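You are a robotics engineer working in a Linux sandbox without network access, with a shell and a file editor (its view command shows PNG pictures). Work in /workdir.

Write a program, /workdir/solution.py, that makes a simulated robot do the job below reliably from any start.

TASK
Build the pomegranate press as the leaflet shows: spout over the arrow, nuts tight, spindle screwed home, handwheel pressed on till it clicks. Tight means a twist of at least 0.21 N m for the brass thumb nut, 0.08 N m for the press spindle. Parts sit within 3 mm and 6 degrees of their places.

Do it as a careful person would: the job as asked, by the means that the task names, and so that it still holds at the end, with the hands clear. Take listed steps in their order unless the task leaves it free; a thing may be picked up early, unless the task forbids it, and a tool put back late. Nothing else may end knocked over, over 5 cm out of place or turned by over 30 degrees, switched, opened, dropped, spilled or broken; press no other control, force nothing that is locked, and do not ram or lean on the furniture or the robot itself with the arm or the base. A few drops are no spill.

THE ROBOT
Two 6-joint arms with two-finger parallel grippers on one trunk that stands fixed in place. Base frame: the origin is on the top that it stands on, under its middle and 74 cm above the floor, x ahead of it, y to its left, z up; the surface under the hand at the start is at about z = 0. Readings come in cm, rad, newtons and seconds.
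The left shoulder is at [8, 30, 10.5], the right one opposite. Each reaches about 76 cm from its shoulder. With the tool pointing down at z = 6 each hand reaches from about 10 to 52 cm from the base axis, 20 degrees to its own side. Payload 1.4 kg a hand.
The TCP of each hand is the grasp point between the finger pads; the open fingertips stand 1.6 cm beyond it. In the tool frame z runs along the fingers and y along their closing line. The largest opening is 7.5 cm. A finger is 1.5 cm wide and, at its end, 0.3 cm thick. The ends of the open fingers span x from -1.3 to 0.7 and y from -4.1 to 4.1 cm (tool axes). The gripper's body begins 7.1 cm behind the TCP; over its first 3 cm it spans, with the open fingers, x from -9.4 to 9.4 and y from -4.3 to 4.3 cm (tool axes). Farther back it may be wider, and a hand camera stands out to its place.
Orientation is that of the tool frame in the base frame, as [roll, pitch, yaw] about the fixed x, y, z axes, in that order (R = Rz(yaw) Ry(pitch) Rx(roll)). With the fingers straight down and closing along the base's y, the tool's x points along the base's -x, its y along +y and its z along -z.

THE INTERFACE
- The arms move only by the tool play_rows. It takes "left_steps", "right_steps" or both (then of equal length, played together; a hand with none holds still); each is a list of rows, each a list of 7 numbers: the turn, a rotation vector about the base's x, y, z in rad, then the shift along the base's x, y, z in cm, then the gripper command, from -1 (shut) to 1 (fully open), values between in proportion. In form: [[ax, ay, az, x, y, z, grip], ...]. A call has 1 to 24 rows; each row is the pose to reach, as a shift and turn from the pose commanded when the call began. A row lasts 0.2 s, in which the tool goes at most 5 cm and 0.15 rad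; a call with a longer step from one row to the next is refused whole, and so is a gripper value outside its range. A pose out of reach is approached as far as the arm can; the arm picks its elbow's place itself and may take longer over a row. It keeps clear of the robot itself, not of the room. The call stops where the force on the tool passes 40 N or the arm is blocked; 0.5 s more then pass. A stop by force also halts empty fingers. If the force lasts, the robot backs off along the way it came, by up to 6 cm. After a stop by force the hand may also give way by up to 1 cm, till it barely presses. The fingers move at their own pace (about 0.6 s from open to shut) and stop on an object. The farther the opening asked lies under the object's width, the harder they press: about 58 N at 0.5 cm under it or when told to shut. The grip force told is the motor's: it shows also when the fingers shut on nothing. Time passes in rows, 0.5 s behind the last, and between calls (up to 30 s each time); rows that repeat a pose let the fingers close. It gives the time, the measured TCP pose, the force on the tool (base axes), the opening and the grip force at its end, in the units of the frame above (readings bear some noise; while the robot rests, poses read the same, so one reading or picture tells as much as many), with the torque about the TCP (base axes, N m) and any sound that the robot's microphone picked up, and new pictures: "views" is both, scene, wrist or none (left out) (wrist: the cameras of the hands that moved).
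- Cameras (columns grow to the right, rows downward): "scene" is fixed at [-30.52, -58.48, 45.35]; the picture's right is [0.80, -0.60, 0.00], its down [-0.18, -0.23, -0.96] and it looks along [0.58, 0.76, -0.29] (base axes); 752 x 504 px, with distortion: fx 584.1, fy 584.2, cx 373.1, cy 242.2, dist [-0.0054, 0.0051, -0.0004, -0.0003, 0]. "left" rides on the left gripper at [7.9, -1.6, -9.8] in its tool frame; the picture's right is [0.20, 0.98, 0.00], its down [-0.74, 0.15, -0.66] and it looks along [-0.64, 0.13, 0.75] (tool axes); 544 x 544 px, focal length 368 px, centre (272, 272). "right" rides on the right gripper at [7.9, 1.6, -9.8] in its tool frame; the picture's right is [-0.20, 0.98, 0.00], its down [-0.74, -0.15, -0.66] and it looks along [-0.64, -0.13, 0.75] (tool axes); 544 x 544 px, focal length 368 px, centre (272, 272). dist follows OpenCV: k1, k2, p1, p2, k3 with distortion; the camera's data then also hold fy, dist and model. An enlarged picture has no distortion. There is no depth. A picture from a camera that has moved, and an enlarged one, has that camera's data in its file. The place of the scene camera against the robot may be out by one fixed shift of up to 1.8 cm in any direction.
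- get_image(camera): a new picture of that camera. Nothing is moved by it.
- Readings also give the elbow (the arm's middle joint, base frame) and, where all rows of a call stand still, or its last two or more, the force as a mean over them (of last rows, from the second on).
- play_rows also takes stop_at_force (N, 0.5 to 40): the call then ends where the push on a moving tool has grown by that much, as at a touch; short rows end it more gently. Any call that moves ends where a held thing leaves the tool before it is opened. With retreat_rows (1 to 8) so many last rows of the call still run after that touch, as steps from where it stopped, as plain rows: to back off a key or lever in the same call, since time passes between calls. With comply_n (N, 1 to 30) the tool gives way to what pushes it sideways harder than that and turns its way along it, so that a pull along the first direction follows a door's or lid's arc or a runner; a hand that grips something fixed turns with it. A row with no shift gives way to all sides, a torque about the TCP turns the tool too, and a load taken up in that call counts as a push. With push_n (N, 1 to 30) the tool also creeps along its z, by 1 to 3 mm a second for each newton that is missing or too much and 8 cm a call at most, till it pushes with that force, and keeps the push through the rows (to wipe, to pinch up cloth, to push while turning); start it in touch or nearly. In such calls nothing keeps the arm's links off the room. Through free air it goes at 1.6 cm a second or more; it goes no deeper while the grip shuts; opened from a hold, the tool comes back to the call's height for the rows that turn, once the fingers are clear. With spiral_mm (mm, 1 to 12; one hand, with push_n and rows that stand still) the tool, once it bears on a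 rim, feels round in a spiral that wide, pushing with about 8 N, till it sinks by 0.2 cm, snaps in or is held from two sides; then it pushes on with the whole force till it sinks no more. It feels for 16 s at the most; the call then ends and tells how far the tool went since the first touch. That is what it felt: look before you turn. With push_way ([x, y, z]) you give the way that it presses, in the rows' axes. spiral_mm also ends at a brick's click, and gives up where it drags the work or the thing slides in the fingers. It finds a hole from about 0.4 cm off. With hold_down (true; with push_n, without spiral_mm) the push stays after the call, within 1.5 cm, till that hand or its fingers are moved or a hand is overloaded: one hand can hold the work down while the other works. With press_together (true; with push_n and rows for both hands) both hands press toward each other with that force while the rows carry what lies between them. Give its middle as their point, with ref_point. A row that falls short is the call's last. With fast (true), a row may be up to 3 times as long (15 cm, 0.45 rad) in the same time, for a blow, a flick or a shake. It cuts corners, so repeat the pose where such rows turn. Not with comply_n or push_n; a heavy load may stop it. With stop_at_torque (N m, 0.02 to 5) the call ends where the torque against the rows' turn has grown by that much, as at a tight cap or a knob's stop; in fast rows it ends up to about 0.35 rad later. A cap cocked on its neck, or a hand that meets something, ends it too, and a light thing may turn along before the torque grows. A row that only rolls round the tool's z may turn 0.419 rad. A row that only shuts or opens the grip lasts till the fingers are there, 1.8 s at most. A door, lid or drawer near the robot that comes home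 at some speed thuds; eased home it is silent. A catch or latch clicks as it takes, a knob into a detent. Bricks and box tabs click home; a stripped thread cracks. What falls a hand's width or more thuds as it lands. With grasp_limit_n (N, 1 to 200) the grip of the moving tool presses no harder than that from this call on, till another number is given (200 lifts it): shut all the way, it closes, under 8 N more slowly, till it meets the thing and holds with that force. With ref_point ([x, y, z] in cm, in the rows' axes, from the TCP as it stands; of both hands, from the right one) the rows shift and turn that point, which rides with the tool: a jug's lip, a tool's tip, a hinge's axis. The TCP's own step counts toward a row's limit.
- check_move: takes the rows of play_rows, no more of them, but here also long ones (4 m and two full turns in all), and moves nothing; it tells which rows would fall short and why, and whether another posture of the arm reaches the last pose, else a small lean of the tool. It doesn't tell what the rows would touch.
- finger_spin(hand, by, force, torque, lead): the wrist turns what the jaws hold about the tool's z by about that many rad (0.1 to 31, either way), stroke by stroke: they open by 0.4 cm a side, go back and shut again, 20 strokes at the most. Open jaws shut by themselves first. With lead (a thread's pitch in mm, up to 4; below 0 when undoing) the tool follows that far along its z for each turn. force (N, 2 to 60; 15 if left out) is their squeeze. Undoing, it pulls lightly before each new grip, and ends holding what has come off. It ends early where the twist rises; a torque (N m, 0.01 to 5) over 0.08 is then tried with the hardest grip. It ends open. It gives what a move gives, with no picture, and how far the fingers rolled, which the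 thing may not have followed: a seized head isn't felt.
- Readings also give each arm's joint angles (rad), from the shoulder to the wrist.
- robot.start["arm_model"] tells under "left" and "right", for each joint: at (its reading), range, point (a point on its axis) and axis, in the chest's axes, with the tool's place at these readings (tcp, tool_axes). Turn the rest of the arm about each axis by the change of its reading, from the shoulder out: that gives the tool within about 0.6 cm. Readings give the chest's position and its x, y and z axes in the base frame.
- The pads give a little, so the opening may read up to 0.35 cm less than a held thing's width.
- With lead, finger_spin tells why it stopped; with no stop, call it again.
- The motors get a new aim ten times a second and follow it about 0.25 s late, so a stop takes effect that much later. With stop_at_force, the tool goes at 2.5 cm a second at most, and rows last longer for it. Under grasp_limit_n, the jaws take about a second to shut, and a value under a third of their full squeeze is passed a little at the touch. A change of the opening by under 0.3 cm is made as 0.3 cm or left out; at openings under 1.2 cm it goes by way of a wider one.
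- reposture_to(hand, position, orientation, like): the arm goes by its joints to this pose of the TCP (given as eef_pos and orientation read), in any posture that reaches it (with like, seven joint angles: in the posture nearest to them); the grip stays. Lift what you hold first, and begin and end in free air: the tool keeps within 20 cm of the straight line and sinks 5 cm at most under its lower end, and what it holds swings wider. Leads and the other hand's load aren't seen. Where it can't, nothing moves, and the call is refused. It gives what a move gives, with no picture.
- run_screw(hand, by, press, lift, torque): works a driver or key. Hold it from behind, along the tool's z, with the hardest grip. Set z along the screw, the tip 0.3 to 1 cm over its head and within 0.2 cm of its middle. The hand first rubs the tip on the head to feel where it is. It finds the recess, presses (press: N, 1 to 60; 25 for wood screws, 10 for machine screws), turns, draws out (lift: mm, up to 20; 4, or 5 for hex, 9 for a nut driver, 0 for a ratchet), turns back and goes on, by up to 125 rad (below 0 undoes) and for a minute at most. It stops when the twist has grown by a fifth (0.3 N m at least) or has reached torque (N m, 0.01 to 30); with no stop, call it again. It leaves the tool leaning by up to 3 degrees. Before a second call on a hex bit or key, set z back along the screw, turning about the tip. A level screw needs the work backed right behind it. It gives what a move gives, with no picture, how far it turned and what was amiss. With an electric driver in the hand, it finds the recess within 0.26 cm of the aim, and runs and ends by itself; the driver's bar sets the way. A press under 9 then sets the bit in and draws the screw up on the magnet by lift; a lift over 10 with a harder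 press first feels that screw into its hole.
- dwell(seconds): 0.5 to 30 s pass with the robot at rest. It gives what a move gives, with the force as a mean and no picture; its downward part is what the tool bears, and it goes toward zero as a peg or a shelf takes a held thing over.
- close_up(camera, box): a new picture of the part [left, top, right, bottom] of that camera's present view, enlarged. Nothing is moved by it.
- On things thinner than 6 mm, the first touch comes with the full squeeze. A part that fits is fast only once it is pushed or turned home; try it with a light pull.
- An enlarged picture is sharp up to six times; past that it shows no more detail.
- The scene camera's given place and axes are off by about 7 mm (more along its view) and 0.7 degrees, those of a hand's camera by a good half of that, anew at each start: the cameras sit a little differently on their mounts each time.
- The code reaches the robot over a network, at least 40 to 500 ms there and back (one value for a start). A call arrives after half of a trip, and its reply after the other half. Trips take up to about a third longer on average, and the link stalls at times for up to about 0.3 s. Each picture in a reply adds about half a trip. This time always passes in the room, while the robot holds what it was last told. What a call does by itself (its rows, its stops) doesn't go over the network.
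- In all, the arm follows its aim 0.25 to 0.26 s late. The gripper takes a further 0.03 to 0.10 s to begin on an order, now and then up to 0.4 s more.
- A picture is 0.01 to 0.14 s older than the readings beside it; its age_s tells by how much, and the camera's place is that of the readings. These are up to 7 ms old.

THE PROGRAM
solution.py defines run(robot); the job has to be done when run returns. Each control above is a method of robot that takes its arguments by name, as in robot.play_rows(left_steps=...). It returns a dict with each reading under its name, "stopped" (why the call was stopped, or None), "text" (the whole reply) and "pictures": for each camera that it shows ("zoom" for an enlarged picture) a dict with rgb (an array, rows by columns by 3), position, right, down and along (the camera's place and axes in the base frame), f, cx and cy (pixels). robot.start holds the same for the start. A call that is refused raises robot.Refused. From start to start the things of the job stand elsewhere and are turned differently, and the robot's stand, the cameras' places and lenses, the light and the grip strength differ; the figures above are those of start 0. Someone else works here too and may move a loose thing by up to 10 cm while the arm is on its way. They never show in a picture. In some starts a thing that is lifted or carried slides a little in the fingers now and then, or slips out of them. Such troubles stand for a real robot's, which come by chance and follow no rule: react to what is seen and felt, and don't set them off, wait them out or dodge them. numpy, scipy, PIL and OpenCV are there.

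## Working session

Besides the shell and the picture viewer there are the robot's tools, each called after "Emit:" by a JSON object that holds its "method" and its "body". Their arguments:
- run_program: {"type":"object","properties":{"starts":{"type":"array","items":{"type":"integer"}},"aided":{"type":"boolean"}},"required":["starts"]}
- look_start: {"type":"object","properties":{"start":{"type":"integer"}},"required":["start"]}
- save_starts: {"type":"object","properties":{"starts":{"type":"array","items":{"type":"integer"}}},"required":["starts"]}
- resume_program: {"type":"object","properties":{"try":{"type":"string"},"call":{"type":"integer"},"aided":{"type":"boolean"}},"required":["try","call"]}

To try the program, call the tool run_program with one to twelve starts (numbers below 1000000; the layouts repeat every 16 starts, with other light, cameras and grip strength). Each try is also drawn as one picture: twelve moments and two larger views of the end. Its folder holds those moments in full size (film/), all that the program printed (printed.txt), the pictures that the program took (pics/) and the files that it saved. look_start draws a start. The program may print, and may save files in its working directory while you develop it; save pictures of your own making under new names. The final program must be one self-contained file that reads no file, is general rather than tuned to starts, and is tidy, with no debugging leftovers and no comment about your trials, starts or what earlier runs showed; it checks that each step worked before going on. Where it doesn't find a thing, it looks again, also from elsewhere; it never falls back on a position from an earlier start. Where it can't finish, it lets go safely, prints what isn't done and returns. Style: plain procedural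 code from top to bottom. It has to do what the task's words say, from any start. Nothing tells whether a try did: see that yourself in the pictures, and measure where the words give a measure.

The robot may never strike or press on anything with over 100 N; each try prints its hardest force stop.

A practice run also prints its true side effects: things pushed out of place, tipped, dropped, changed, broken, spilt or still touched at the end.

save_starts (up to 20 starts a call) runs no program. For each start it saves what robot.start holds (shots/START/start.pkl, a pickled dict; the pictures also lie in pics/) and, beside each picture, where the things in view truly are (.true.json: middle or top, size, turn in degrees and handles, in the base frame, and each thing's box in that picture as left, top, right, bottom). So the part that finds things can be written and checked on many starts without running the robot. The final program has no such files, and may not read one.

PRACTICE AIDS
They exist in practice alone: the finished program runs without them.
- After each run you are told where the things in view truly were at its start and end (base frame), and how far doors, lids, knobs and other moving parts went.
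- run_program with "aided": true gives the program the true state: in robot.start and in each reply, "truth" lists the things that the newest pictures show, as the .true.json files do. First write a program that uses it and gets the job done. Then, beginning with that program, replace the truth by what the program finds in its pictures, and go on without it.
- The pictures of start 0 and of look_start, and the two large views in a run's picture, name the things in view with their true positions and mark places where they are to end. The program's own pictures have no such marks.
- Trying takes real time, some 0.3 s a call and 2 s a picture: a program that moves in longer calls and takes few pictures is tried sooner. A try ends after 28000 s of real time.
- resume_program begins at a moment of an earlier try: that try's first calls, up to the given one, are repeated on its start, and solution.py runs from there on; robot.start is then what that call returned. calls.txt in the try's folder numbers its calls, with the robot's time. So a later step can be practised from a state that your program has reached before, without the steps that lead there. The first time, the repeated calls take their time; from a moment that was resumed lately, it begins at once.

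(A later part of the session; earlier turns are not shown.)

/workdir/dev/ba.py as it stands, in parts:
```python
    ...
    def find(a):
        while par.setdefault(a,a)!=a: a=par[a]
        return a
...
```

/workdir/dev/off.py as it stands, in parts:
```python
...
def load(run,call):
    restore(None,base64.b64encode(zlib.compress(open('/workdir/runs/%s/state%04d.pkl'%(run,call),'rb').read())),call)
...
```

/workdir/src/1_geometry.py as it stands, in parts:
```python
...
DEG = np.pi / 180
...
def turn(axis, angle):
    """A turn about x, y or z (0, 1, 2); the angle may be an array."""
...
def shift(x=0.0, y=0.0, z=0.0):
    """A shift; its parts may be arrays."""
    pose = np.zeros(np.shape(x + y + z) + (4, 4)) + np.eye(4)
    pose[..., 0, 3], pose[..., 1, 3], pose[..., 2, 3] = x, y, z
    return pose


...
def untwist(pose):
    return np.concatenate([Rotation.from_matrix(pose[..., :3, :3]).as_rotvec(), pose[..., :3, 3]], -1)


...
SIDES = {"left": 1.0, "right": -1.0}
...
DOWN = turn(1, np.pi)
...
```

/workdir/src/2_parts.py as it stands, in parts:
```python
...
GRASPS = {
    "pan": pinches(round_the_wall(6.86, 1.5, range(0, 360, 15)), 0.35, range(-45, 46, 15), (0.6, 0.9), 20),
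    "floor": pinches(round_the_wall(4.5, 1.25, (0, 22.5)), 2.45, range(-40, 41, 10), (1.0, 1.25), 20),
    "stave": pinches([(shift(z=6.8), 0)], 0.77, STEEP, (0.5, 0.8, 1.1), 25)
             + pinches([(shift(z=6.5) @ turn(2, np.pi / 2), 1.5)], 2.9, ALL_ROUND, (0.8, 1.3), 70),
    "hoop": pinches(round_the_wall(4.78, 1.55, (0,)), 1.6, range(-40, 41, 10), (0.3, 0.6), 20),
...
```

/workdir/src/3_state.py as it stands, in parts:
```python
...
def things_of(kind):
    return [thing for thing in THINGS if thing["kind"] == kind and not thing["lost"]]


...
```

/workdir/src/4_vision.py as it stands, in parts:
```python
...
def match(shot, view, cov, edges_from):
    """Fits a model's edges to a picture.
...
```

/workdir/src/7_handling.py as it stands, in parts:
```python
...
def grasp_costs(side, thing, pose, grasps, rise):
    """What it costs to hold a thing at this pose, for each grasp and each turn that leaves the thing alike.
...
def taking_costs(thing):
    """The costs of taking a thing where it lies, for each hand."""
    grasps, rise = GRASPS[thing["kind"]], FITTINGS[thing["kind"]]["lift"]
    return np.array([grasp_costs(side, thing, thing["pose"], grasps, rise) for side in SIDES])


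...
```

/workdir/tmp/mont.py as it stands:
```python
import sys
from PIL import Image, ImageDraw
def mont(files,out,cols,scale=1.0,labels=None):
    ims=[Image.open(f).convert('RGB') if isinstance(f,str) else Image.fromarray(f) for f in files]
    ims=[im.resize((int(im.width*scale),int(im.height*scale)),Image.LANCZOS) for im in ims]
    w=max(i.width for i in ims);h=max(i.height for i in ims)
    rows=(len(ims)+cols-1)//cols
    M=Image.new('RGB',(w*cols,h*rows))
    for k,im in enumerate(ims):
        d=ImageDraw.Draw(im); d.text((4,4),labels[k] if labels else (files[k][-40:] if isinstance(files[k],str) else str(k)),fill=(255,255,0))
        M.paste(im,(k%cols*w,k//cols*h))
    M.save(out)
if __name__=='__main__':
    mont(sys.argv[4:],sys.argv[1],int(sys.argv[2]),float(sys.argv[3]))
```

```bash
cd /workdir && cat src/6_survey* && sed -n 60,140p src/2_parts*
```

```text
# ---------------------------------------------------------------- the survey

PARTS = ["full rack", "bar", "pan", "floor", "hoop", "full block", "plunger", "wheel", "nut", "nut", "spindle"]


def rests_of(kind, dropped=False):
    """The ways in which a kind of thing may lie, on the table or on top of other things."""
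    rests = KINDS[kind]["rests"] if dropped or kind == "nut" else [KINDS[kind]["rests"][kind == "spindle"]]
    heights = (0, 1.75, 4.0, 4.3, 6.05) if dropped else (0, 1.75) if kind == "nut" else (0,)
    return [shift(z=height) @ rest for height in heights for rest in rests]


def close_looks(thing, distance, slants=(10, 25, 0)):
    """Brings a camera to one view after another of where a thing is thought to be, and yields its hand."""
    place = middle_of(thing["kind"], thing["pose"])
    place[2] = min(place[2], thing["pose"][2, 3] + 4)
    shape = moved_by(KINDS[thing["kind"]]["solids"], thing["pose"])
    for slant in slants:
        WORLD["keep_out"] += shape
        try:
            side = look_at(place, distance + 1.2 * KINDS[thing["kind"]]["radius"], slant, thing["seen_from"])
        finally:
            del WORLD["keep_out"][-len(shape):]
        if side:
            thing["seen_from"] = unit((tool_at(side) @ MOUNT[side])[:3, 3] - place)
            yield side


def confirm(thing):
    """Looks from other sides whether a thing is about where it is thought to be."""
    return any(observe(side, thing, spread_of(thing["pose"], 2, 5, 0.3, 0.2))["there"]
               for side in close_looks(thing, 20, (25, 35)))


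def inspect(thing, rests, within=4.0):
    """Finds a thing afresh from near by, about where it was thought to be; tells whether it is there."""
    place, before = middle_of(thing["kind"], thing["pose"]), thing["pose"]
    for side in close_looks(thing, 19 + within):
        thing["lost"] = True
        merit = detect(observe(side), thing, rests, place, within)
        if merit > 0.72 or merit and confirm(thing):
            return True
        thing["pose"] = before
    thing["lost"] = True
    return False


def search(things, places, distance, slant=0.0, dropped=False):
    """Looks at one place after another till all the lost things are found; a find counts after a second look."""
    WORLD["decoys"] = []
    for place in places:
        if not any(thing["lost"] for thing in things):
            break
        side = look_at(np.r_[place[:2], 0.0], distance, slant)
        shot = side and observe(side)
        for thing in [thing for thing in things
                      if shot and thing["lost"] and detect(shot, thing, rests_of(thing["kind"], dropped))]:
            place = middle_of(thing["kind"], thing["pose"])
            if not (confirm(thing) if thing["kind"] == "base" else inspect(thing, rests_of(thing["kind"], dropped))):
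                thing["lost"] = True
                WORLD["decoys"].append((thing["kind"], place))
    return not any(thing["lost"] for thing in things)


def missing(kind):
    thing = add_thing(kind, np.eye(4), np.zeros((6, 6)))
    thing["lost"] = True
    return thing


def round_the_base(across, ahead):
    """Places on the table in rows before and behind the base, as one winding way."""
    places = [(x, y, 0) for k, y in enumerate(ahead) for x in across[::1 - 2 * (k % 2)]]
    return [place for place in carry(things_of("base")[0]["pose"], np.array(places, float))
            if min(norm(place[:2] - [6, 30 * sign]) for sign in SIDES.values()) > 10]


def find_base():
    """Finds the base and turns its frame so that -y is its front, where the arrow is."""
    base = missing("base")
    WORLD["keep_out"] = [slab(45, 130, 1, -5, 20, at=shift(50)), slab(10, 130, 1, -5, 30, at=shift(68))]
    if not search([base], [(x, y) for x in (35, 22, 48) for y in (25, 5, 50, -15, -40)], 44):
        raise Trouble("the base of the press is not to be found")
    if base["pose"][0, 1] < 0:
        tie(base, base["pose"] @ turn(2, np.pi), adjoint(turn(2, np.pi)) @ own_rates(base["first"]))
    return base


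def find_leaflet(base):
    """The leaflet stands behind the base; how far aside is told by where the foot of its sheet shows white."""
    asides, votes = np.arange(-37, 37.1, 0.5), 0
    sheet = base["pose"] @ shift(y=22.6) @ turn(0, 61.5 * DEG)
    for place in round_the_base((22, -22), (17,)):
        side = look_at(place, 42)
        if side:
            shot = observe(side)
            points = carry(inv(camera_of(shot)) @ sheet, np.array([(x, y, 0) for x in asides for y in (0.7, 1.5, 2.5, 3.5, 5)]))
            votes += (seen_by(shot, points) * (has_colour("leaflet", tints(shot, points)[0]) - 0.35)).reshape(-1, 5).sum(1)
    aside = asides[42 + np.argmax(np.convolve(votes, np.ones(85), "valid"))] if np.any(votes) else 0
    note("leaflet", aside)  #DBG
    return attach(base, "leaflet", shift(aside, 22.6), (0.5, 0.7, 0.8, 0.05))


def survey():
    """Lifts the hands and finds all the parts."""
    for side, sign in SIDES.items():
        take_shot(side)
        glide(side, pointing(36, 29.5 * sign, 29, 0, 32), 3.0)
        resync(side)
    base = find_base()
    scenery = [find_leaflet(base), attach(base, "housing", shift(51.6, 12.4), (0, 1, 0.7, 0.1))]
    attach(base, "wall", shift(y=42.3), (0, 0, 0, 0))["fixed"] = True
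    WORLD["keep_out"] = [slab(45, 130, 1, -5, 10, at=shift(50))] + [
        piece for aside in (-1.5, 1.5) for piece in moved_by(KINDS["leaflet"]["solids"], scenery[0]["pose"] @ shift(aside))]
    parts = [missing(kind) for kind in PARTS]
    search(parts, round_the_base((22, -26), (16,)) + round_the_base((-24, 26), (-10,)), 42)
    for thing in scenery:
        thing["fixed"] = True
    for ahead, slant in (((26, 10, -10), 0), ((32, 18, 2, -14), 20)):
        search(parts, round_the_base((38, 24, 8, -10, -24, -38), ahead), 32, slant, slant > 0)
    for holder, part, places, spreads in (("rack", "stave", RACK_PLACES, (1, 1, 0.06, 0.03)),
                                          ("block", "washer", BLOCK_PLACES, (0.5, 0, 0.1, 0.03))):
        for thing in things_of("full " + holder):
            thing["kind"] = holder
            for place in places:
                attach(thing, part, place, spreads)
    WORLD["keep_out"] = []
    listing(); dump("survey")  #DBG
    return base
    "bar": kind_of([slab(10.9, 1.7, 1.56, 0, 1.57, bevel=0.1), cut_out(0.65, 0.65, 0.65, 1.57, shift())]
                   + [cut_out(0.49, 0.49, 0.49, 1.57, at) for at in POSTS], RED, 2),
    "washer": kind_of([disc(1.2, 0, 0.25, hole=0.43, edges="tbT")], STEEL, ROUND, True),
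    "nut": kind_of([disc(1.38, 0.64, 2, hole=0.4, edges="tbsT"), disc(0.96, 0, 0.66, hole=0.4, edges="bsB")], BRASS, ROUND,
                   rests=[lying(1.38, 90, 1.2), lying(0, 180, 2)], perch=0.1),
    "spindle": kind_of([disc(0.54, 0, 4.4, edges="bs", bevel=0.12), disc(1.38, 4.4, 6), disc(0.5, 6, 7, edges="ts", bevel=0.08)],
                       BRIGHT_STEEL, ROUND, rests=[lying(1.2, 80, 3.7)], perch=0.1, share=0.45, merit=0.57),
    "wheel": kind_of([disc(3.56, 0, 0.86, hole=2.63, edges="tbTB", bevel=0.42), disc(2.8, 0.2, 0.7, edges=""),
                      disc(1.2, 0, 2.36, edges="ts", bevel=0.3)], BLACK, ROUND, merit=0.79),
    "rack": kind_of([slab(9.5, 4, 1.05, 0, 1.9)], PINE, 2),
    "block": kind_of([slab(8.5, 4, 0.6, 0, 1.72), cut_out(0.68, 0.68, 0.68, 1.72, shift(5.75))]
                     + [slab(2, 0.3, 0.05, -0.8, 0, at=at, edges="") for at in BLOCK_PLACES], PINE),
    # What stands round the kit: its leaflet, the other kit's housing, and the room (wall, other leaflet, counter).
    "leaflet": kind_of([slab(21.2, 16, 0.05, -0.3, 0, at=turn(0, 61.5 * DEG) @ shift(y=16), edges="t")]
                       + [slab(21, 2, 0.1, 0, 1.8 * y - 4, at=shift(y=y), edges="") for y in (5, 9, 13, 17)], PAPER, painted=1),
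    "housing": kind_of([slab(7.3, 8.2, 1.2, 0, 9.7)], WHITE, 2),
    "wall": kind_of([slab(110, 3, 0.1, 0, 70, at=shift(y=3), edges=""),
                     slab(25, 16, 0.1, -3, 0, at=shift(78, -20.5) @ turn(0, 61.5 * DEG) @ shift(y=16), edges=""),
                     slab(20, 42, 0.1, -1, 3, at=shift(-63.3, -42), edges=""),
                     slab(10, 42, 0.1, 3, 20, at=shift(-73.3, -42), edges="")], None),
}
for holder, part, places, colour in (("rack", "stave", RACK_PLACES, OAK), ("block", "washer", BLOCK_PLACES, PINE)):
    KINDS["full " + holder] = kind_of(KINDS[holder]["solids"] + [piece for place in places for piece in moved_by(
        KINDS[part]["solids"], place)], colour, KINDS[holder]["folds"])


def pinches(places, width, pitches, depths, free=35):
    """Ways to grip a part: rows of tool pose in the part's frame, width between the pads, and cost.

    At each place the pads close along y.  The tool is pitched about that line, at little cost up to free
    degrees, and the place lies depth beyond the TCP.
    """
    return [(place @ turn(1, -pitch * DEG) @ DOWN @ shift(0.35 - 0.3 * depth, 0, -depth), width,
             0.25 * (pitch / free) ** 2 + 1.2 * (depth - depths[0]) + cost)
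            for place, cost in places for pitch in pitches for depth in depths]


def round_the_wall(radius, height, angles):
    """Places on a round wall, set so that it meets the middle of the pads and is not turned by them."""
    return [(turn(2, angle * DEG) @ shift(0, radius, height) @ turn(2, flip) @ shift(-0.3), 0)
            for angle in angles for flip in (0, np.pi)]


STEEP, ALL_ROUND = range(-40, 71, 10), range(-150, 151, 10)
GRASPS = {
    "pan": pinches(round_the_wall(6.86, 1.5, range(0, 360, 15)), 0.35, range(-45, 46, 15), (0.6, 0.9), 20),
    "floor": pinches(round_the_wall(4.5, 1.25, (0, 22.5)), 2.45, range(-40, 41, 10), (1.0, 1.25), 20),
    "stave": pinches([(shift(z=6.8), 0)], 0.77, STEEP, (0.5, 0.8, 1.1), 25)
             + pinches([(shift(z=6.5) @ turn(2, np.pi / 2), 1.5)], 2.9, ALL_ROUND, (0.8, 1.3), 70),
    "hoop": pinches(round_the_wall(4.78, 1.55, (0,)), 1.6, range(-40, 41, 10), (0.3, 0.6), 20),
    "plunger": pinches([(shift(z=z), 0) for z in (7.2, 6.2, 5.2)], 2.2, range(-110, 111, 10), (0.3, 0.8)),
    "bar": pinches([(shift(x, 0, 0.95), (x / 2.5) ** 2) for x in range(-6, 7)], 3.4, range(-60, 61, 10), (0.65, 0.9), 50),
    "washer": pinches([(shift(z=0.125), 0)], 2.4, STEEP, (1.0, 1.2, 1.35)),
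    "nut": pinches([(shift(z=1.35), 0)], 2.76, ALL_ROUND, (0.6, 0.9), 50)
           + pinches([(shift(z=1.05), 1)], 2.76, [*range(-170, -109, 10), *range(110, 181, 10)], (1.0, 1.2), 90)
           + pinches([(shift(z=1) @ turn(0, sign * np.pi / 2), 3) for sign in (1, -1)], 2.0, (0,), (0.7, 1.1)),
    "spindle": pinches([(shift(z=5.2), 0)], 2.8, ALL_ROUND, (0.5, 0.9, 1.2), 50)
               + pinches([(shift(z=z), 4 - z / 2) for z in (3.4, 2.2, 1.0)], 1.2, ALL_ROUND, (1.1, 1.35), 50),
    "wheel": pinches([(shift(z=1.75), 0)], 2.4, STEEP, (0.85, 1.05, 1.25)),
}


def fitting(entry, rise, lift=3.0, drop=0.0, guided=False):
    """How a part goes in: from this high over its place it meets others, the hand comes from rise above and has
    lifted it by lift, and it is let go drop above its place.  A guided part goes on a pin or into a bore.

    within is how far from its place a picture may show it.
    """
    return dict(entry=entry, rise=rise, lift=lift, drop=drop, guided=guided, within=0.45 if guided else 0.28)


FITTINGS = {"pan": fitting(0.7, 5), "floor": fitting(1.8, 5), "stave": fitting(1.35, 9, 9), "hoop": fitting(1.5, 3.5),
            "plunger": fitting(6.5, 8.5, 5), "bar": fitting(3.6, 4.8), "washer": fitting(1.9, 3.2, drop=0.7, guided=True),
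            "nut": fitting(0.95, 2.5, guided=True), "spindle": fitting(1.87, 3.2, guided=True),
            "wheel": fitting(0.8, 2.5, guided=True)}
# A thread's pitch, the way from its start to its seat, and the twist (N m) that it is tightened with.
THREADS = {"nut": dict(pitch=0.125, way=0.7, twist=0.38), "spindle": dict(pitch=0.175, way=1.0, twist=0.2)}
```

```bash
cd /workdir && cat dev/off.py tmp/s12.py && cat tmp/N && ls runs | tail -15 && ls runs/029_start69 | head -30 && sed -n 1,200p dev/hooks.py | head -120
```

```text
"""offline: load the source, hooks and a saved state"""
import pickle,glob,sys,os,time,numpy as np,base64,zlib
exec(compile(''.join(open(f).read() for f in sorted(glob.glob('/workdir/src/[0-9]*.py')))+open('/workdir/dev/hooks.py').read(),'all','exec'))
np.set_printoptions(precision=2,suppress=True,linewidth=200)
def load(run,call):
    restore(None,base64.b64encode(zlib.compress(open('/workdir/runs/%s/state%04d.pkl'%(run,call),'rb').read())),call)
class Fake:
    """kinematic stand-in: the arm goes where it is told, pictures confirm everything"""
    Refused=RuntimeError
    def __init__(s): s.T={k:ARMS[k]['command'].copy() for k in SIDES}; s.w={k:ARMS[k]['opening'] for k in SIDES}; s.n=0; s.stop=0
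    def reply(s):
        r=dict(stopped=None,text=''); LOG.append(dict(name='play',r={}))
        for k,T in s.T.items():
            r[k+'_eef_pos']=T[:3,3].copy(); r[k+'_orientation']=Rotation.from_matrix(T[:3,:3]).as_euler('xyz'); r[k+'_gripper_width']=s.w[k]; r[k+'_joint angles']=np.zeros(7)
            r[k+'_force']=r[k+'_ft_torque']=np.zeros(3)
        return r
    def play_rows(s,**kw):
        for k in SIDES:
            if k+'_steps' in kw:
                a=kw[k+'_steps'][-1]; s.n+=len(kw[k+'_steps']); T=s.T[k].copy(); T[:3,:3]=Rotation.from_rotvec(a[:3]).as_matrix()@T[:3,:3]; T[:3,3]+=a[3:6]; s.T[k]=T; s.w[k]=max((a[6]+1)*3.75,s.stop)
        return s.reply()
    def reposture_to(s,**kw): return s.reply()
    def check_move(s,**kw): return dict(text='')
def fake():
    global observe,grip,learn_lead,fit_thing
    F=WORLD['robot']=Fake(); observe=lambda *a,**k: dict(there=True); learn_lead=lambda *a: None; fit_thing=lambda *a: True
    for a in ARMS.values(): a['lead']=np.zeros((6,2))
    real=grip
    def grip(side,thing,grasp): F.stop=grasp[1]; real(side,thing,grasp)
    real_release=release
    def rel(*a): F.stop=0; real_release(*a)
    globals()['release']=rel
    return F
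def shot_at(run,call):
    """lets the next get_image return the picture of that call of a run; gives its camera"""
    from PIL import Image
    d=pickle.load(open(f'/workdir/runs/{run}/log.pkl','rb')); log=d['log']; off=d.get('offset',0)
    files=[f for f in sorted(glob.glob(f'/workdir/runs/{run}/pics/*.png')) if not os.path.basename(f).startswith('000_')]
    shots=[i for i,e in enumerate(log) if e['r'].get('pictures')]; files=dict(zip(shots[::-1],files[::-1]))
    i=call-1-off; r=log[i]['r']; k=list(r['pictures'])[0]
    for e in log[:i][::-1]:
        if 'left_eef_pos' in e['r']: take_readings(e['r']); break
    class R:
        def get_image(s,camera): return dict(pictures={camera:dict(r['pictures'][k],rgb=np.array(Image.open(files[i]).convert('RGB')))})
    WORLD['robot']=R(); OFFSET[0]=call; LOG[:]=[]; SHOW['dir']='/workdir/tmp'
    return k
exec(open('/workdir/dev/off.py').read())
def state(run): return int(sorted(glob.glob(f'/workdir/runs/{run}/state*.pkl'))[0][-8:-4])
run=sys.argv[1]; load(run,state(run)); F=fake(); NOTES[:]=[]; dump=lambda *a:0; last_reading=lambda s:""
base=things_of('base')[0]
if len(sys.argv)>2: things_of('leaflet')[0]['pose']=base['pose']@shift(float(sys.argv[2]),22.6)
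real_set=set_grip
def set_grip(side,o,**k):
    if o==0 and sys._getframe(1).f_code.co_name in('stroke','press_down'): F.stop=2.6
    if o>0: F.stop=0
    return real_set(side,o,**k)
real_stroke=stroke; N=[0]
def stroke(*a):
    real_stroke(*a); N[0]+=1; a[1]['pose']=a[1]['pose']@shift(z=-0.15); return 0.1,True
real_send=send_rows
def send_rows(side,aims,**k):
    if k.get('push_n',0)>15: WORLD['heard']+='snap'
    return real_send(side,aims,**k)
def inspect(thing,*a): thing['lost']=False; return True
def confirm(thing): return True
real_route=route
def route(side,goal):
    r=real_route(side,goal)
    if r is None:
        ends=np.array([ARMS[side]['joints'],goal]); note('TROUBLE route',ends,tool_at(side,ends)[:,:3,3],clearance(side,ends,ARMS[side]['opening'],load_of(side)),joint_room(ends))
        pickle.dump(dict(THINGS=THINGS,ARMS=ARMS,WORLD={k:v for k,v in WORLD.items() if k!='robot'},goal=goal,side=side),open('/workdir/tmp/route.pkl','wb'))
    return r
t0=time.time(); TRIES=3
try: assemble(base); clear_hands()
except Exception: print(traceback.format_exc()[-900:])
print('\n'.join(n[:400] for n in NOTES if any(k in n for k in('plan','turning','TROUBLE','draw','care')))); print(time.time()-t0, F.n)
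#!/bin/bash
grep -vE "settle|fits|DUMP|SAYS stop|SAYS every|guard every" /workdir/runs/$1/notes.txt | awk -F: -v a=$2 -v b=$3 '$1>=a && $1<=b' | cut -c1-${4:-180}
027_start76
027_start77
027_start78
027_start79
028_start0
029_start67
029_start69
029_start72
029_start79
029_start80
029_start81
029_start84
029_start86
029_start88
029_start91
calls.txt
film
film.png
log.pkl
notes.txt
pics
printed.txt
solution.py
state0081.pkl
state0114.pkl
state0146.pkl
state0216.pkl
state0246.pkl
state0280.pkl
state0311.pkl
state0342.pkl
state0370.pkl
state0397.pkl
state0424.pkl
state0460.pkl
state0499.pkl
state0586.pkl
state0668.pkl
state0741.pkl
state0829.pkl
state0908.pkl
state1006.pkl
state1089.pkl
state1163.pkl
state1180.pkl
import pickle, time, traceback, copy
LOG = []
USUAL = ('taken', 't', 'stopped', 'text', 'pictures', 'truth')
NOTES = []
CANDS = []
def note(*a):
    with np.printoptions(precision=2, suppress=True, linewidth=200):
        NOTES.append('%d: ' % (len(LOG) + OFFSET[0]) + ' '.join(('%.2f' % x if isinstance(x, (float, np.floating)) else str(x)) for x in a))
class Spy:
    def __init__(s, robot): s.r = robot; s.start = robot.start; s.Refused = robot.Refused
    def __getattr__(s, name):
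        def f(**kw):
            r = getattr(s.r, name)(**kw)
            LOG.append(dict(name=name, kw=kw, r={k: (v if k != 'pictures' else {a: {c: d for c, d in b.items() if c != 'rgb'} for a, b in v.items()}) for k, v in r.items() if k != 'text' or r.get('stopped') or 'out of reach' in v}))
            if r.get('stopped'): note('STOP', name, r['stopped'])
            for k in r:
                if k not in USUAL and not k.startswith(('left_', 'right_', 'chest')) and 'allow a turn' not in k and not k.startswith(('stops so', 'stopped in', 'every row')): note('SAYS', k, r[k])
            return r
        return f
def hooked(inner):
    def run(robot):
        t0 = time.process_time()
        try: inner(Spy(robot))
        except Exception: print(traceback.format_exc()[-300:]); NOTES.append(traceback.format_exc()); dump('crash')
        print('calls', len(LOG), 'cpu %.0f' % (time.process_time() - t0))
        pickle.dump(dict(log=LOG, offset=OFFSET[0], start={k: (v if k != 'pictures' else {a: {c: d for c, d in b.items() if c != 'rgb'} for a, b in v.items()}) for k, v in robot.start.items()}), open('log.pkl', 'wb'))
        open('notes.txt', 'w').write('\n'.join(NOTES) + '\n')
    return run
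SHOW = dict(on=True, dir='.')
def show(shot, name=None):
    note('fits', ' '.join('%s%s:%.2f/%d/%.1f' % ('' if t else '!', k[:5], f['share'], f['count'], f['surprise']) for k, t, f in shot.get('fits', [])))
    if not SHOW['on']: return
    im = cv2.resize(shot['colours'].clip(0, 255).astype(np.uint8)[..., ::-1], None, fx=1.5, fy=1.5, interpolation=cv2.INTER_CUBIC)
    for k, t, f in shot.get('fits', []):
        for (u, v), g in zip(f['pixels'], f['there']):
            cv2.circle(im, (int(((u + .5) * 1.5 - .5) * 16), int(((v + .5) * 1.5 - .5) * 16)), 14, ((0, 255, 0) if t else (0, 255, 255)) if g > 0.5 else ((255, 160, 0) if t else (255, 0, 255)), -1, cv2.LINE_AA, 4)
    cv2.imwrite('%s/v%04d.jpg' % (SHOW['dir'], len(LOG) + OFFSET[0]), im, [cv2.IMWRITE_JPEG_QUALITY, 88])
NAME={'juice pan':'pan','basket floor':'floor','oak stave':'stave','basket hoop':'hoop','pressing plunger':'plunger','crossbar':'bar','washer':'washer','brass thumb nut':'nut','press spindle':'spindle','handwheel':'wheel','parts board':'block','stave block':'rack','press base':'base'}
def truth(*kinds):
    for e in LOG[::-1]:
        if e['r'].get('truth'):
            note('TRUTH', '; '.join('%s %s y%s t%s'%(NAME.get(t['name'],t['name']),t.get('centre'),t.get('yaw'),t.get('tilt')) for t in e['r'].get('truth') or [] if NAME.get(t['name']) in kinds)); return
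def dump(tag=''):
    import os
    name='state%04d.pkl'%(len(LOG)+OFFSET[0]); note('DUMP',name,tag)
    pickle.dump(dict(THINGS=THINGS, ARMS={s:{k:v for k,v in a.items() if k!='views'} for s,a in ARMS.items()}, WORLD={k:v for k,v in WORLD.items() if k!='robot'}, tag=tag), open(name,'wb'))
OFFSET=[0]
def restore(robot, blob, call):
    import base64, zlib
    d=pickle.loads(zlib.decompress(base64.b64decode(blob))); OFFSET[0]=call
    THINGS[:]=d['THINGS']; ARMS.update(d['ARMS']); [a.setdefault('shunned',[]) for a in ARMS.values()]; WORLD.update(d['WORLD'],robot=robot); WORLD.setdefault('heard','')
    for t in THINGS: t.setdefault('fixed',False); t.setdefault('strayed',False); t.setdefault('misses',0); t.setdefault('seen_from',np.zeros(3))
    for t in things_of('room'):
        t['lost']=True; t['kind']='wall'; b=things_of('base')[0]
        for k,o in (('wall',shift(y=42.3)),('leaflet',shift(-1.2,22.6)),('housing',shift(51.6,12.4))): attach(b,k,o,(0,0,0,0))['fixed']=True
def listing():
    note('THINGS','; '.join('%s%s %.1f %.1f %.1f a%.0f%s'%('LOST ' if t['lost'] else '',t['kind'],*middle_of(t['kind'],pose_of(t)),np.degrees(np.arctan2(t['pose'][1,0],t['pose'][0,0])),' L' if t['pose'][2,2]<0.9 else '') for t in THINGS if t['kind'] not in('stave','washer','wall')), 'pics', sum(e['name']=='get_image' for e in LOG))
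def true_near(thing):
    for e in LOG[::-1]:
        if isinstance(e, dict) and e['r'].get('truth'):
            p=middle_of(thing['kind'],pose_of(thing)); ts=[t for t in e['r']['truth'] if NAME.get(t['name'])==thing['kind']]
            if not ts: return ''
            t=min(ts,key=lambda t: norm(p-t['centre'])); return 'T%s y%s t%s'%(t['centre'],t.get('yaw'),t.get('tilt'))
    return ''
def resume(robot):
    import base64, zlib
    def miss(blob):
        d=pickle.loads(zlib.decompress(base64.b64decode(blob))); s=robot.start
        if 'left_eef_pos' in s: return sum(norm(forward(k,d['ARMS'][k]['joints'])[:3,3]-s[k+'_eef_pos']) for k in SIDES)
        return min(norm((forward(k,d['ARMS'][k]['joints'])@MOUNT[k])[:3,3]+d['ARMS'][k]['origin']-p['position']) for k,p in s['pictures'].items() if k in SIDES)
    blob,call=min(RESUME,key=lambda r:miss(r[0])); restore(robot,blob,call); note('resumed',call,miss(blob)); return call
def vacant(kind, anchor, places): return [p for p in places if not any(t['placed'] and norm(error_of(t, anchor['pose'] @ p)[3:]) < 1 for t in things_of(kind))]
def last_reading(side): r=[e['r'] for e in LOG if 'left_force' in e['r']][-1]; return 'F%s M%s w%s'%(r[side+'_force'],r[side+'_ft_torque'],r[side+'_gripper_width'])
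```

```bash
cd /workdir && cat > tmp/b1.py <<'E'
exec(open('/workdir/dev/off.py').read())
for run in sys.argv[1:]:
    for f in sorted(glob.glob(f'/workdir/runs/{run}/state*.pkl')):
        if pickle.load(open(f,'rb'))['tag']=='plunger': break
    load(run,int(f[-8:-4])); base=things_of('base')[0]; bar=things_of('bar')[0]; goal=base['pose']@shift(z=16)
    print(run,'base',base['pose'][:2,3],np.degrees(np.arctan2(base['pose'][1,0],base['pose'][0,0])),'bar',bar['pose'][:3,3])
    G=GRASPS['bar']; take=taking_costs(bar).min(2)
    for k,side in enumerate(SIDES):
        for lean in (0,4,8,12,16,20):
          out=[]
          for rise in (3.6,4.8):
            c=np.minimum(*[grasp_costs(side,bar,goal@turn(0,s*lean*DEG),G,rise).min(1) for s in (1,-1)])
            t=c+take[k]; i=np.argmin(t)
            out.append('give %.1f both %.1f %s'%(c.min(),t.min(),(untwist(G[i][0]@DOWN)[[1,3]]*[57.3,1]).round() if np.isfinite(t.min()) else ''))
          print('  ',side,lean,' | '.join(out))
          if side=='right': break
    print('   take',take.min(1))
E
OMP_NUM_THREADS=1 python tmp/b1.py 029_start69 029_start72 029_start91 029_start80 029_start84
```

```text
029_start69 base [31.62 27.18] -91.4411486901789 bar [43.65 25.77  0.02]
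   left 0 give inf both inf  | give inf both inf 
   left 4 give inf both inf  | give inf both inf 
   left 8 give inf both inf  | give inf both inf 
   left 12 give 5.6 both 11.2 [20. -5.] | give inf both inf 
   left 16 give 1.4 both 2.7 [-0. -0.] | give 3.5 both 6.7 [-20.   3.]
   left 20 give 1.2 both 2.4 [-0. -0.] | give 1.3 both 2.6 [-0. -0.]
   right 0 give 1.6 both inf  | give 1.8 both inf 
   take [1.27  inf]
029_start72 base [27.56 52.71] -90.75759047194613 bar [42.76 52.93 -0.04]
   left 0 give 0.7 both 4.8 [30.  2.] | give 0.7 both 4.8 [30.  2.]
   left 4 give 0.7 both 4.7 [30.  2.] | give 0.7 both 6.1 [30.  3.]
   left 8 give 0.9 both 6.2 [30.  3.] | give 0.9 both 6.2 [30.  3.]
   left 12 give 1.2 both 6.4 [30.  3.] | give 1.2 both 6.4 [30.  3.]
   left 16 give 1.4 both 3.4 [-10.  -1.] | give 1.6 both 6.7 [30.  3.]
   left 20 give 1.6 both 3.6 [-10.  -1.] | give 1.8 both 3.8 [-10.  -1.]
   right 0 give inf both inf  | give inf both inf 
   take [1.86  inf]
029_start91 base [29.26 27.87] -89.3435777050585 bar [44.4  28.99 -0.03]
   left 0 give inf both inf  | give inf both inf 
   left 4 give inf both inf  | give inf both inf 
   left 8 give 2.8 both 8.3 [20. -4.] | give 7.1 both inf 
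   left 12 give 1.3 both 2.6 [-0. -0.] | give 2.2 both 4.4 [-10.   2.]
   left 16 give 1.0 both 2.4 [-0. -0.] | give 1.2 both 2.5 [-0. -0.]
   left 20 give 1.0 both 2.4 [-0. -0.] | give 1.1 both 2.4 [-0. -0.]
   right 0 give 1.5 both inf  | give 1.7 both inf 
   take [1.33  inf]
029_start80 base [29.59 28.66] -88.90911268706196 bar [42.16 29.16  0.02]
   left 0 give inf both inf  | give inf both inf 
   left 4 give inf both inf  | give inf both inf 
   left 8 give 4.0 both 11.1 [-20.   5.] | give inf both inf 
   left 12 give 1.4 both 2.6 [-0. -0.] | give 4.1 both 8.3 [-20.   4.]
   left 16 give 1.1 both 2.3 [-0. -0.] | give 1.3 both 2.5 [-0. -0.]
   left 20 give 1.0 both 2.3 [-0. -0.] | give 1.1 both 2.3 [-0. -0.]
   right 0 give 1.8 both inf  | give 2.1 both inf 
   take [1.22  inf]
029_start84 base [30.81 27.21] -91.71438480115721 bar [43.14 26.66 -0.01]
   left 0 give inf both inf  | give inf both inf 
   left 4 give inf both inf  | give inf both inf 
   left 8 give 7.3 both inf  | give inf both inf 
   left 12 give 2.7 both 6.1 [-10.   3.] | give 7.4 both inf 
   left 16 give 1.2 both 2.6 [-0. -0.] | give 1.7 both 3.3 [-10.  -0.]
   left 20 give 1.1 both 2.5 [-0. -0.] | give 1.2 both 2.6 [-0. -0.]
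   right 0 give 1.4 both inf  | give 1.7 both inf 
   take [1.36  inf]
```

```bash
cd /workdir && for s in 67 69 72 79 80 81 84 86 88 91; do echo "== $s"; awk '/plan bar/{p=1} p&&/plan bar|sink|feel|RESULT bar|TROUBLE/{print substr($0,1,150); n++} /RESULT bar/{exit} n>7{exit}' runs/029_start$s/notes.txt; done
```

```text
== 67
563: plan bar 0 6.45 1.35 grasp [ 0.   -0.    0.   -0.08  0.    1.85] False
589: sink 0.10 [-6.94  0.2  -0.21] [-0.06  0.01 -0.13] T[30.0, 28.1, 19.5] y90.0 t8 F[-0.7, 0.9, -2.9] M[-0.05, -0.04, -0.03] w3.38
590: sink 0.30 [-1.26  0.17 -0.49] [-0.05 -0.02  0.18] T[30.1, 28.1, 16.9] y90.0 t2 F[-0.3, 0.4, 1.1] M[0.27, 0.13, -0.07] w3.38
591: sink 0 [-0.45  0.18 -0.37] [-0.06 -0.01  0.03] T[30.1, 28.1, 16.9] y90.0 t1 F[-4.0, -0.4, -6.0] M[0.0, -0.07, -0.08] w3.38
594: RESULT bar [ 0.27 -0.35 -0.15] [ 0.1  -0.01  0.06] T[30.1, 28.1, 16.8] y90.0 t0 
== 69
499: plan bar 0 6.59 1.27 grasp [ 0.   -0.    0.   -0.08  0.    1.85] False
525: sink 0.10 [-11.5    0.    -0.02] [ 0.01 -0.08  0.02] T[29.9, 28.1, 19.7] y-90.0 t12 F[0.6, 1.1, -0.2] M[-0.05, 0.09, -0.07] w3.37
526: sink 0.30 [-8.97 -0.16 -0.21] [ 0.02 -0.13  2.24] T[30.0, 28.1, 19.2] y-90.0 t10 F[-2.7, 1.2, 15.8] M[0.32, 0.29, -0.11] w3.37
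528: feel 0.25 [-9.77 -0.08  0.  ] [-0.02 -0.12  2.23] T[30.0, 28.1, 19.1] y-90.0 t9
529: sink 0.50 [-8.63  0.02 -0.09] [ 0.01 -0.17  2.01] T[30.0, 28.1, 19.0] y-90.0 t9 F[-2.5, 1.5, 16.5] M[0.26, 0.43, -0.11] w3.4
546: sink 0.10 [-13.78   0.26   0.93] [-0.02 -0.06  0.97] T[29.9, 28.1, 20.5] y-90.0 t13 F[0.1, -0.2, 0.7] M[0.17, 0.55, -0.03] w3.46
548: feel 0.35 [-14.66  -0.07   1.5 ] [ 0.11 -0.03  4.25] T[29.9, 28.2, 20.7] y-90.0 t14
565: sink 0.10 [-15.69   0.28   0.41] [-0.17 -0.21  0.45] T[30.1, 28.0, 19.9] y-89.0 t12 F[-1.8, 0.6, 1.1] M[0.21, 0.5, 0.0] w3.46
== 72
1103: plan bar 0 4.79 1.86 grasp [0.   0.52 0.   2.38 0.   1.77] False
1130: sink 0.10 [0.65 1.09 0.09] [-0.11  0.12  0.59] T[24.8, 53.3, 20.2] y-89.0 t1 F[2.0, 0.7, 1.9] M[-0.1, 0.08, -0.08] w3.38
1132: feel 0.25 [0.55 0.92 0.14] [-0.1   0.14  3.46] T[24.8, 53.3, 20.2] y-89.0 t2
1137: sink 0.10 [0.59 0.83 0.22] [-0.16  0.03  0.55] T[24.8, 53.3, 20.2] y-89.0 t2 F[3.6, -1.2, 1.1] M[-0.05, 0.09, -0.03] w3.38
1139: feel 0.35 [0.68 0.58 0.42] [-0.13  0.01  3.36] T[24.7, 53.2, 20.1] y-89.0 t2
1147: sink 0.10 [ 0.89  0.77 -0.03] [-0.15  0.09  0.58] T[24.8, 53.3, 20.2] y-89.0 t2 F[3.2, -1.1, 2.8] M[-0.03, 0.08, 0.05] w3.38
1149: feel 0.50 [0.82 0.25 0.13] [-0.08  0.05  3.23] T[24.8, 53.2, 20.0] y-89.0 t3
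1150: sink 0.30 [ 2.91  2.89 -0.35] [-0.07  0.14  2.36] T[24.8, 53.1, 19.3] y-89.0 t8 F[-0.8, -5.5, 11.0] M[-0.45, 0.0, 0.07] w3.38
== 79
461: plan bar 0 6.45 1.34 grasp [ 0.   -0.    0.   -0.08  0.    1.85] False
489: sink 0.10 [-7.68  0.17  0.07] [ 0.01 -0.01 -0.1 ] T[30.0, 28.1, 19.3] y90.0 t8 F[0.1, 1.7, -1.0] M[-0.03, 0.06, -0.08] w3.36
490: sink 0.30 [-1.59  0.51  0.18] [-0.07 -0.04  0.33] T[30.0, 28.0, 16.8] y90.0 t2 F[-4.0, 2.6, 1.0] M[-0.26, 0.0, -0.1] w3.36
492: feel 0.25 [-1.03  0.32  0.42] [-0.09 -0.05  0.37] T[30.0, 27.9, 16.8] y90.0 t1
493: sink 0.50 [-1.03  0.33  0.19] [-0.1  -0.06  0.31] T[30.0, 27.9, 16.8] y90.0 t1 F[1.4, 1.5, 7.9] M[0.19, 0.15, 0.04] w3.36
494: sink 0 [-1.03  0.32  0.3 ] [-0.06 -0.05  0.04] T[30.0, 27.9, 16.8] y90.0 t1 F[-2.3, -0.3, -2.2] M[0.12, -0.02, 0.12] w3.36
497: RESULT bar [-0.05 -0.3  -0.01] [-0.14 -0.04  0.08] T[30.1, 27.9, 16.8] y90.0 t0 
== 80
475: plan bar 0 6.34 1.22 grasp [ 0.   -0.    0.   -0.08  0.    1.85] False
496: sink 0.10 [-6.54  0.06 -0.09] [-0.11  0.01 -0.02] T[29.9, 28.1, 19.7] y-90.0 t8 F[0.1, 1.6, -1.6] M[-0.05, 0.1, -0.06] w3.39
497: sink 0.30 [-0.79 -0.   -0.22] [-0.09 -0.02  0.09] T[30.0, 28.1, 16.9] y-90.0 t2 F[-0.7, 1.1, 1.9] M[0.21, 0.07, -0.05] w3.39
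498: sink 0 [-0.16  0.03  0.01] [-0.01  0.03  0.09] T[30.0, 28.1, 16.9] y-90.0 t1 F[-4.4, -1.1, -6.9] M[0.01, -0.13, -0.06] w3.39
501: RESULT bar [ 0.45 -0.44  0.05] [ 0.04 -0.02  0.05] T[30.1, 28.1, 16.8] y-90.0 t0 
== 81
486: plan bar 0 6.37 1.28 grasp [ 0.   -0.    0.   -0.08  0.    1.85] False
511: sink 0.10 [-6.07  0.14 -0.15] [-0.11 -0.06 -0.04] T[30.0, 28.1, 19.5] y-90.0 t6 F[0.8, -0.1, 0.2] M[-0.01, -0.02, 0.0] w3.38
512: sink 0.30 [-0.79  0.07 -0.02] [-0.08 -0.05  0.14] T[30.1, 28.1, 16.8] y-90.0 t1 F[0.9, -0.5, 3.2] M[0.01, 0.15, -0.09] w3.38
513: sink 0 [-0.04  0.18 -0.01] [-0.09 -0.03  0.04] T[30.1, 28.1, 16.8] y-90.0 t0 F[-3.6, -0.3, -6.2] M[0.05, -0.08, -0.08] w3.38
516: RESULT bar [ 0.82 -0.51  0.03] [ 0.05 -0.03  0.05] T[30.1, 28.1, 16.8] y-90.0 t0 
== 84
557: plan bar 0 6.57 1.36 grasp [ 0.   -0.    0.   -0.08  0.    1.85] False
582: sink 0.10 [-9.73  0.16  0.04] [-0.02  0.    0.02] T[29.9, 28.1, 19.6] y-90.0 t10 F[-0.3, -0.3, -1.0] M[-0.02, 0.08, -0.07] w3.38
583: sink 0.30 [-2.91  0.21 -0.14] [-0.08 -0.02  0.13] T[30.0, 28.1, 16.8] y-90.0 t3 F[-0.3, 0.7, 2.0] M[-0.07, 0.03, -0.08] w3.38
584: sink 0 [-3.02  0.16 -0.08] [-0.09 -0.03  0.01] T[30.0, 28.1, 16.8] y-90.0 t3 F[1.8, 1.9, -0.3] M[-0.11, 0.08, -0.09] w3.38
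587: RESULT bar [ 0.51 -0.39  0.02] [ 0.02 -0.04  0.06] T[30.1, 28.1, 16.8] y-90.0 t0 
== 86
485: plan bar 0 6.45 1.28 grasp [ 0.   -0.    0.   -0.08  0.    1.85] False
511: sink 0.10 [-8.48 -0.2  -0.22] [-0.05 -0.08 -0.14] T[30.0, 28.1, 19.4] y90.0 t9 F[0.0, 0.9, -1.3] M[-0.04, -0.03, -0.02] w3.38
512: sink 0.30 [-2.11  0.02 -0.15] [-0.07 -0.08  0.21] T[30.1, 28.1, 16.9] y90.0 t3 F[-2.5, 0.2, 1.1] M[0.35, -0.04, 0.03] w3.38
514: feel 0.25 [-1.71  0.03  0.03] [-0.1  -0.1   0.19] T[30.1, 27.9, 16.8] y90.0 t2
515: sink 0.50 [-1.65  0.03  0.03] [-0.06 -0.11  0.15] T[30.1, 27.9, 16.8] y90.0 t2 F[0.2, -3.0, 5.5] M[0.52, 0.14, 0.11] w3.38
516: sink 0 [-2.34  0.01  0.02] [-0.   -0.11  0.06] T[30.1, 28.0, 16.8] y90.0 t3 F[3.0, -1.0, 0.6] M[0.01, 0.12, 0.05] w3.38
519: RESULT bar [ 0.41 -0.41 -0.04] [-0.02 -0.07  0.08] T[30.1, 28.0, 16.8] y90.0 t0 
== 88
1115: plan bar 0 7.83 1.89 grasp [ 0.   -0.17  0.   -1.24  0.    1.82] False
1136: sink 0.10 [-9.03 -1.16  0.21] [ 0.21 -0.02  0.71] T[24.6, 53.4, 20.4] y-88.0 t9 F[-4.0, 0.5, 4.9] M[-0.13, -0.12, -0.04] w3.39
1138: feel 0.25 [-8.82 -0.65  0.37] [0.1  0.11 3.24] T[24.6, 53.3, 20.0] y-88.0 t9
1139: sink 0.30 [-0.34 -0.56  0.15] [0.12 0.02 0.08] T[24.7, 53.3, 16.9] y-88.0 t1 F[0.1, 1.9, 3.1] M[0.18, 0.06, 0.02] w3.38
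1140: sink 0 [-0.22 -0.22  0.15] [0.1  0.03 0.05] T[24.7, 53.3, 16.9] y-88.0 t1 F[-3.4, -5.1, -7.2] M[0.07, 0.0, 0.06] w3.38
1143: RESULT bar [ 0.52 -0.57  0.1 ] [ 0.04 -0.04  0.01] T[24.7, 53.3, 16.8] y-88.0 t0 
== 91
437: plan bar 0 6.43 1.33 grasp [ 0.   -0.    0.   -0.08  0.    1.85] False
462: sink 0.10 [-7.03  0.03 -0.09] [-0.02  0.05  0.01] T[30.0, 28.1, 18.7] y90.0 t7 F[-1.4, 0.8, -0.8] M[-0.04, 0.09, -0.04] w3.37
463: sink 0.30 [-2.26  0.1  -0.11] [-0.02  0.01  0.96] T[30.1, 28.1, 16.8] y90.0 t3 F[-3.6, 2.0, 6.8] M[-0.13, 0.08, -0.11] w3.37
465: feel 0.25 [-1.78 -0.05  0.31] [ 0.02 -0.01  1.02] T[30.0, 28.0, 16.8] y90.0 t2
466: sink 0.50 [-1.96 -0.04  0.01] [-0.04 -0.    0.98] T[30.0, 28.0, 16.8] y90.0 t2 F[-0.3, 1.0, 12.5] M[0.13, 0.24, 0.06] w3.37
483: sink 0.10 [-6.91  0.01 -0.08] [ 0.    0.05 -0.17] T[30.0, 28.0, 18.5] y90.0 t7 F[-0.7, 0.7, 0.5] M[0.02, 0.1, -0.08] w3.37
484: sink 0.30 [-2.72  0.09 -0.14] [-0.03 -0.02  0.98] T[30.1, 28.0, 16.8] y90.0 t3 F[-4.4, 2.1, 7.8] M[0.14, 0.11, 0.0] w3.37
486: feel 0.35 [-1.89 -0.12  0.18] [-0.05 -0.01  1.07] T[30.1, 27.9, 16.8] y90.0 t2
```

```bash
cd /workdir && cat > tmp/c1.py <<'E'
import glob,re,collections
for f in sorted(glob.glob('/workdir/runs/029_*/notes.txt')):
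    kind=None; last=None; c=collections.Counter(); bad=collections.defaultdict(list)
    for l in open(f):
        m=re.match(r'(\d+): plan (\w+)',l)
        if m: kind=m.group(2)
        if ': fits' in l: last=l
        if ': line up' in l:
            tok=last.split()[-1]; c[kind]+=1
            if not tok.startswith(kind[:5]): bad[kind].append(l.split(':')[0]+tok[tok.find(':'):])
    print(f[-17:-10],sum(c.values()),{k:(len(v),c[k],v[:4]) for k,v in bad.items()})
E
python tmp/c1.py
```

```text
start67 53 {}
start69 123 {'bar': (8, 90, ['540:0.34/151/2.6', '545:0.35/150/2.2', '559:0.36/179/2.3', '564:0.37/175/2.1'])}
start72 117 {'bar': (1, 31, ['1370:0.90/163/5.7'])}
start79 52 {}
start80 60 {}
start81 50 {}
start84 68 {}
start86 58 {}
start88 106 {}
start91 57 {'bar': (7, 10, ['456:0.36/150/3.8', '461:0.44/150/4.5', '472:0.92/151/8.2', '477:0.88/151/8.6'])}
```

```bash
cd /workdir && tmp/N 029_start91 437 530 170 | head -70; grep -E "^(44[0-9]|45[0-9]|46[0-9]|47[0-9]): fits" runs/029_start91/notes.txt | awk '{print $1,$(NF-1),$NF}'; ls runs/029_start91/v04[4-7]*.jpg
```

```text
437: RESULT plunger [ 0.02 -0.75  0.  ] [-0.02  0.06  0.09] T[30.1, 28.2, 10.4] y-126.0 t0 T[30.0, 28.1, 5.3] y-134.0 t0
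437: plan bar 0 6.43 1.33 grasp [ 0.   -0.    0.   -0.08  0.    1.85] False
438: SAYS left hand would fall short row 14, 15, 16 (row 14: joint 4 at its end (1 is at the shoulder); short by 0.6 cm and 0.052 rad; another posture of the arm reaches 
438: guard left hand would fall short: row 14, 15, 16 (row 14: joint 4 at its end (1 is at the shoulder); short by 0.6 cm and 0.052 rad; another posture of the a
446: before grip [ 0.01  0.   -0.   -0.01 -0.01  0.11]
449: in hand [-0.01  0.   -0.    0.04 -0.    0.05] 3.37
456: line up [-0.05 -0.19  0.18] [0.09 0.14 0.05] T[29.9, 28.1, 20.6] y90.0 t12
461: line up [-0.31  0.14  0.11] [0.03 0.07 0.15] T[30.0, 28.0, 19.9] y90.0 t10
462: sink 0.10 [-7.03  0.03 -0.09] [-0.02  0.05  0.01] T[30.0, 28.1, 18.7] y90.0 t7 F[-1.4, 0.8, -0.8] M[-0.04, 0.09, -0.04] w3.37
463: sink 0.30 [-2.26  0.1  -0.11] [-0.02  0.01  0.96] T[30.1, 28.1, 16.8] y90.0 t3 F[-3.6, 2.0, 6.8] M[-0.13, 0.08, -0.11] w3.37
465: feel 0.25 [-1.78 -0.05  0.31] [ 0.02 -0.01  1.02] T[30.0, 28.0, 16.8] y90.0 t2
466: sink 0.50 [-1.96 -0.04  0.01] [-0.04 -0.    0.98] T[30.0, 28.0, 16.8] y90.0 t2 F[-0.3, 1.0, 12.5] M[0.13, 0.24, 0.06] w3.37
472: line up [ 0.86  0.02 -0.16] [ 0.03  0.09 -0.11] T[30.0, 28.1, 19.6] y90.0 t9
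477: line up [ 0.1  -0.01 -0.12] [ 0.03  0.09 -0.01] T[30.0, 28.0, 19.7] y90.0 t10
482: line up [ 0.08 -0.01 -0.12] [0.02 0.09 0.  ] T[30.0, 28.0, 19.7] y90.0 t10
483: sink 0.10 [-6.91  0.01 -0.08] [ 0.    0.05 -0.17] T[30.0, 28.0, 18.5] y90.0 t7 F[-0.7, 0.7, 0.5] M[0.02, 0.1, -0.08] w3.37
484: sink 0.30 [-2.72  0.09 -0.14] [-0.03 -0.02  0.98] T[30.1, 28.0, 16.8] y90.0 t3 F[-4.4, 2.1, 7.8] M[0.14, 0.11, 0.0] w3.37
486: feel 0.35 [-1.89 -0.12  0.18] [-0.05 -0.01  1.07] T[30.1, 27.9, 16.8] y90.0 t2
487: sink 0.50 [-2.18  0.06  0.17] [-0.02  0.    0.95] T[30.1, 27.9, 16.8] y90.0 t2 F[-0.6, 0.2, 11.7] M[0.1, 0.3, 0.02] w3.37
489: line up [ 0.58 -0.09 -0.15] [-0.07  0.08 -0.03] T[30.0, 27.9, 19.7] y90.0 t9
494: line up [ 0.17  0.05 -0.13] [-0.02  0.08 -0.02] T[30.0, 28.0, 19.7] y90.0 t9
495: sink 0.10 [-6.79  0.13 -0.19] [-0.07  0.07 -0.17] T[30.0, 28.0, 18.5] y90.0 t6 F[-2.0, 0.8, -1.5] M[-0.09, 0.08, -0.08] w3.37
496: sink 0.30 [-2.43  0.1  -0.24] [-0.07  0.    0.97] T[30.1, 28.0, 16.8] y90.0 t2 F[-4.0, 3.2, 6.5] M[0.05, 0.1, -0.11] w3.37
498: feel 0.50 [-2.07  0.01  0.18] [-0.03 -0.01  1.03] T[30.1, 28.0, 16.8] y90.0 t2
499: sink 0.50 [-2.18 -0.1  -0.12] [-0.13 -0.02  0.97] T[30.1, 28.0, 16.8] y90.0 t2 F[-1.5, 1.4, 12.9] M[0.07, 0.33, -0.01] w3.37
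505: line up [ 2.78  0.43 -0.12] [-0.02  0.17 -1.05] T[30.0, 28.0, 19.5] y90.0 t9
510: line up [-0.05 -0.12  0.41] [ 0.13 -0.13 -0.1 ] T[30.0, 28.2, 20.5] y91.0 t12
515: line up [-0.24 -0.17 -0.06] [ 0.09 -0.1   0.1 ] T[30.0, 28.2, 20.7] y90.0 t12
516: sink 0.10 [-8.42  0.21  0.03] [-0.04 -0.01 -0.18] T[30.0, 28.0, 19.4] y90.0 t9 F[0.2, 1.1, -1.3] M[0.01, 0.03, -0.04] w3.37
517: sink 0.30 [-1.54  0.31  0.02] [-0.04  0.    0.11] T[30.0, 28.1, 16.8] y90.0 t2 F[-1.4, 1.7, 3.9] M[-0.02, 0.08, -0.07] w3.37
518: sink 0 [-1.42  0.19  0.02] [-0.04  0.01  0.02] T[30.0, 28.1, 16.8] y90.0 t2 F[-4.5, -0.3, -5.7] M[-0.03, 0.0, -0.03] w3.37
521: RESULT bar [ 0.   -0.27  0.09] [ 0.07 -0.04  0.15] T[30.1, 28.1, 16.8] y90.0 t0 
521: plan washer 0 3.46 1.18 grasp [ 0.   -0.35  0.   -0.41  0.    1.41] False
441: nut:0.93/27/0.9 bar:0.98/209/1.1
443: base:0.76/86/0.8 bar:0.97/213/2.4
446: base:0.88/34/0.5 bar:0.97/214/1.5
449: base:0.85/109/1.6 bar:0.97/151/1.3
453: !wheel:0.55/53/0.8 !bar:0.35/150/3.6
456: wheel:0.68/53/0.7 !bar:0.36/150/3.8
461: wheel:0.61/49/0.4 !bar:0.44/150/4.5
472: wheel:0.85/48/0.9 !bar:0.92/151/8.2
477: wheel:0.86/50/1.6 !bar:0.88/151/8.6
runs/029_start91/v0441.jpg
runs/029_start91/v0443.jpg
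runs/029_start91/v0446.jpg
runs/029_start91/v0449.jpg
runs/029_start91/v0453.jpg
runs/029_start91/v0456.jpg
runs/029_start91/v0461.jpg
runs/029_start91/v0472.jpg
runs/029_start91/v0477.jpg
```

```bash
cd /workdir && python tmp/mont.py tmp/m.jpg 3 0.6 runs/029_start91/v0449.jpg runs/029_start91/v0453.jpg runs/029_start91/v0472.jpg
```

```text
(no output)
```

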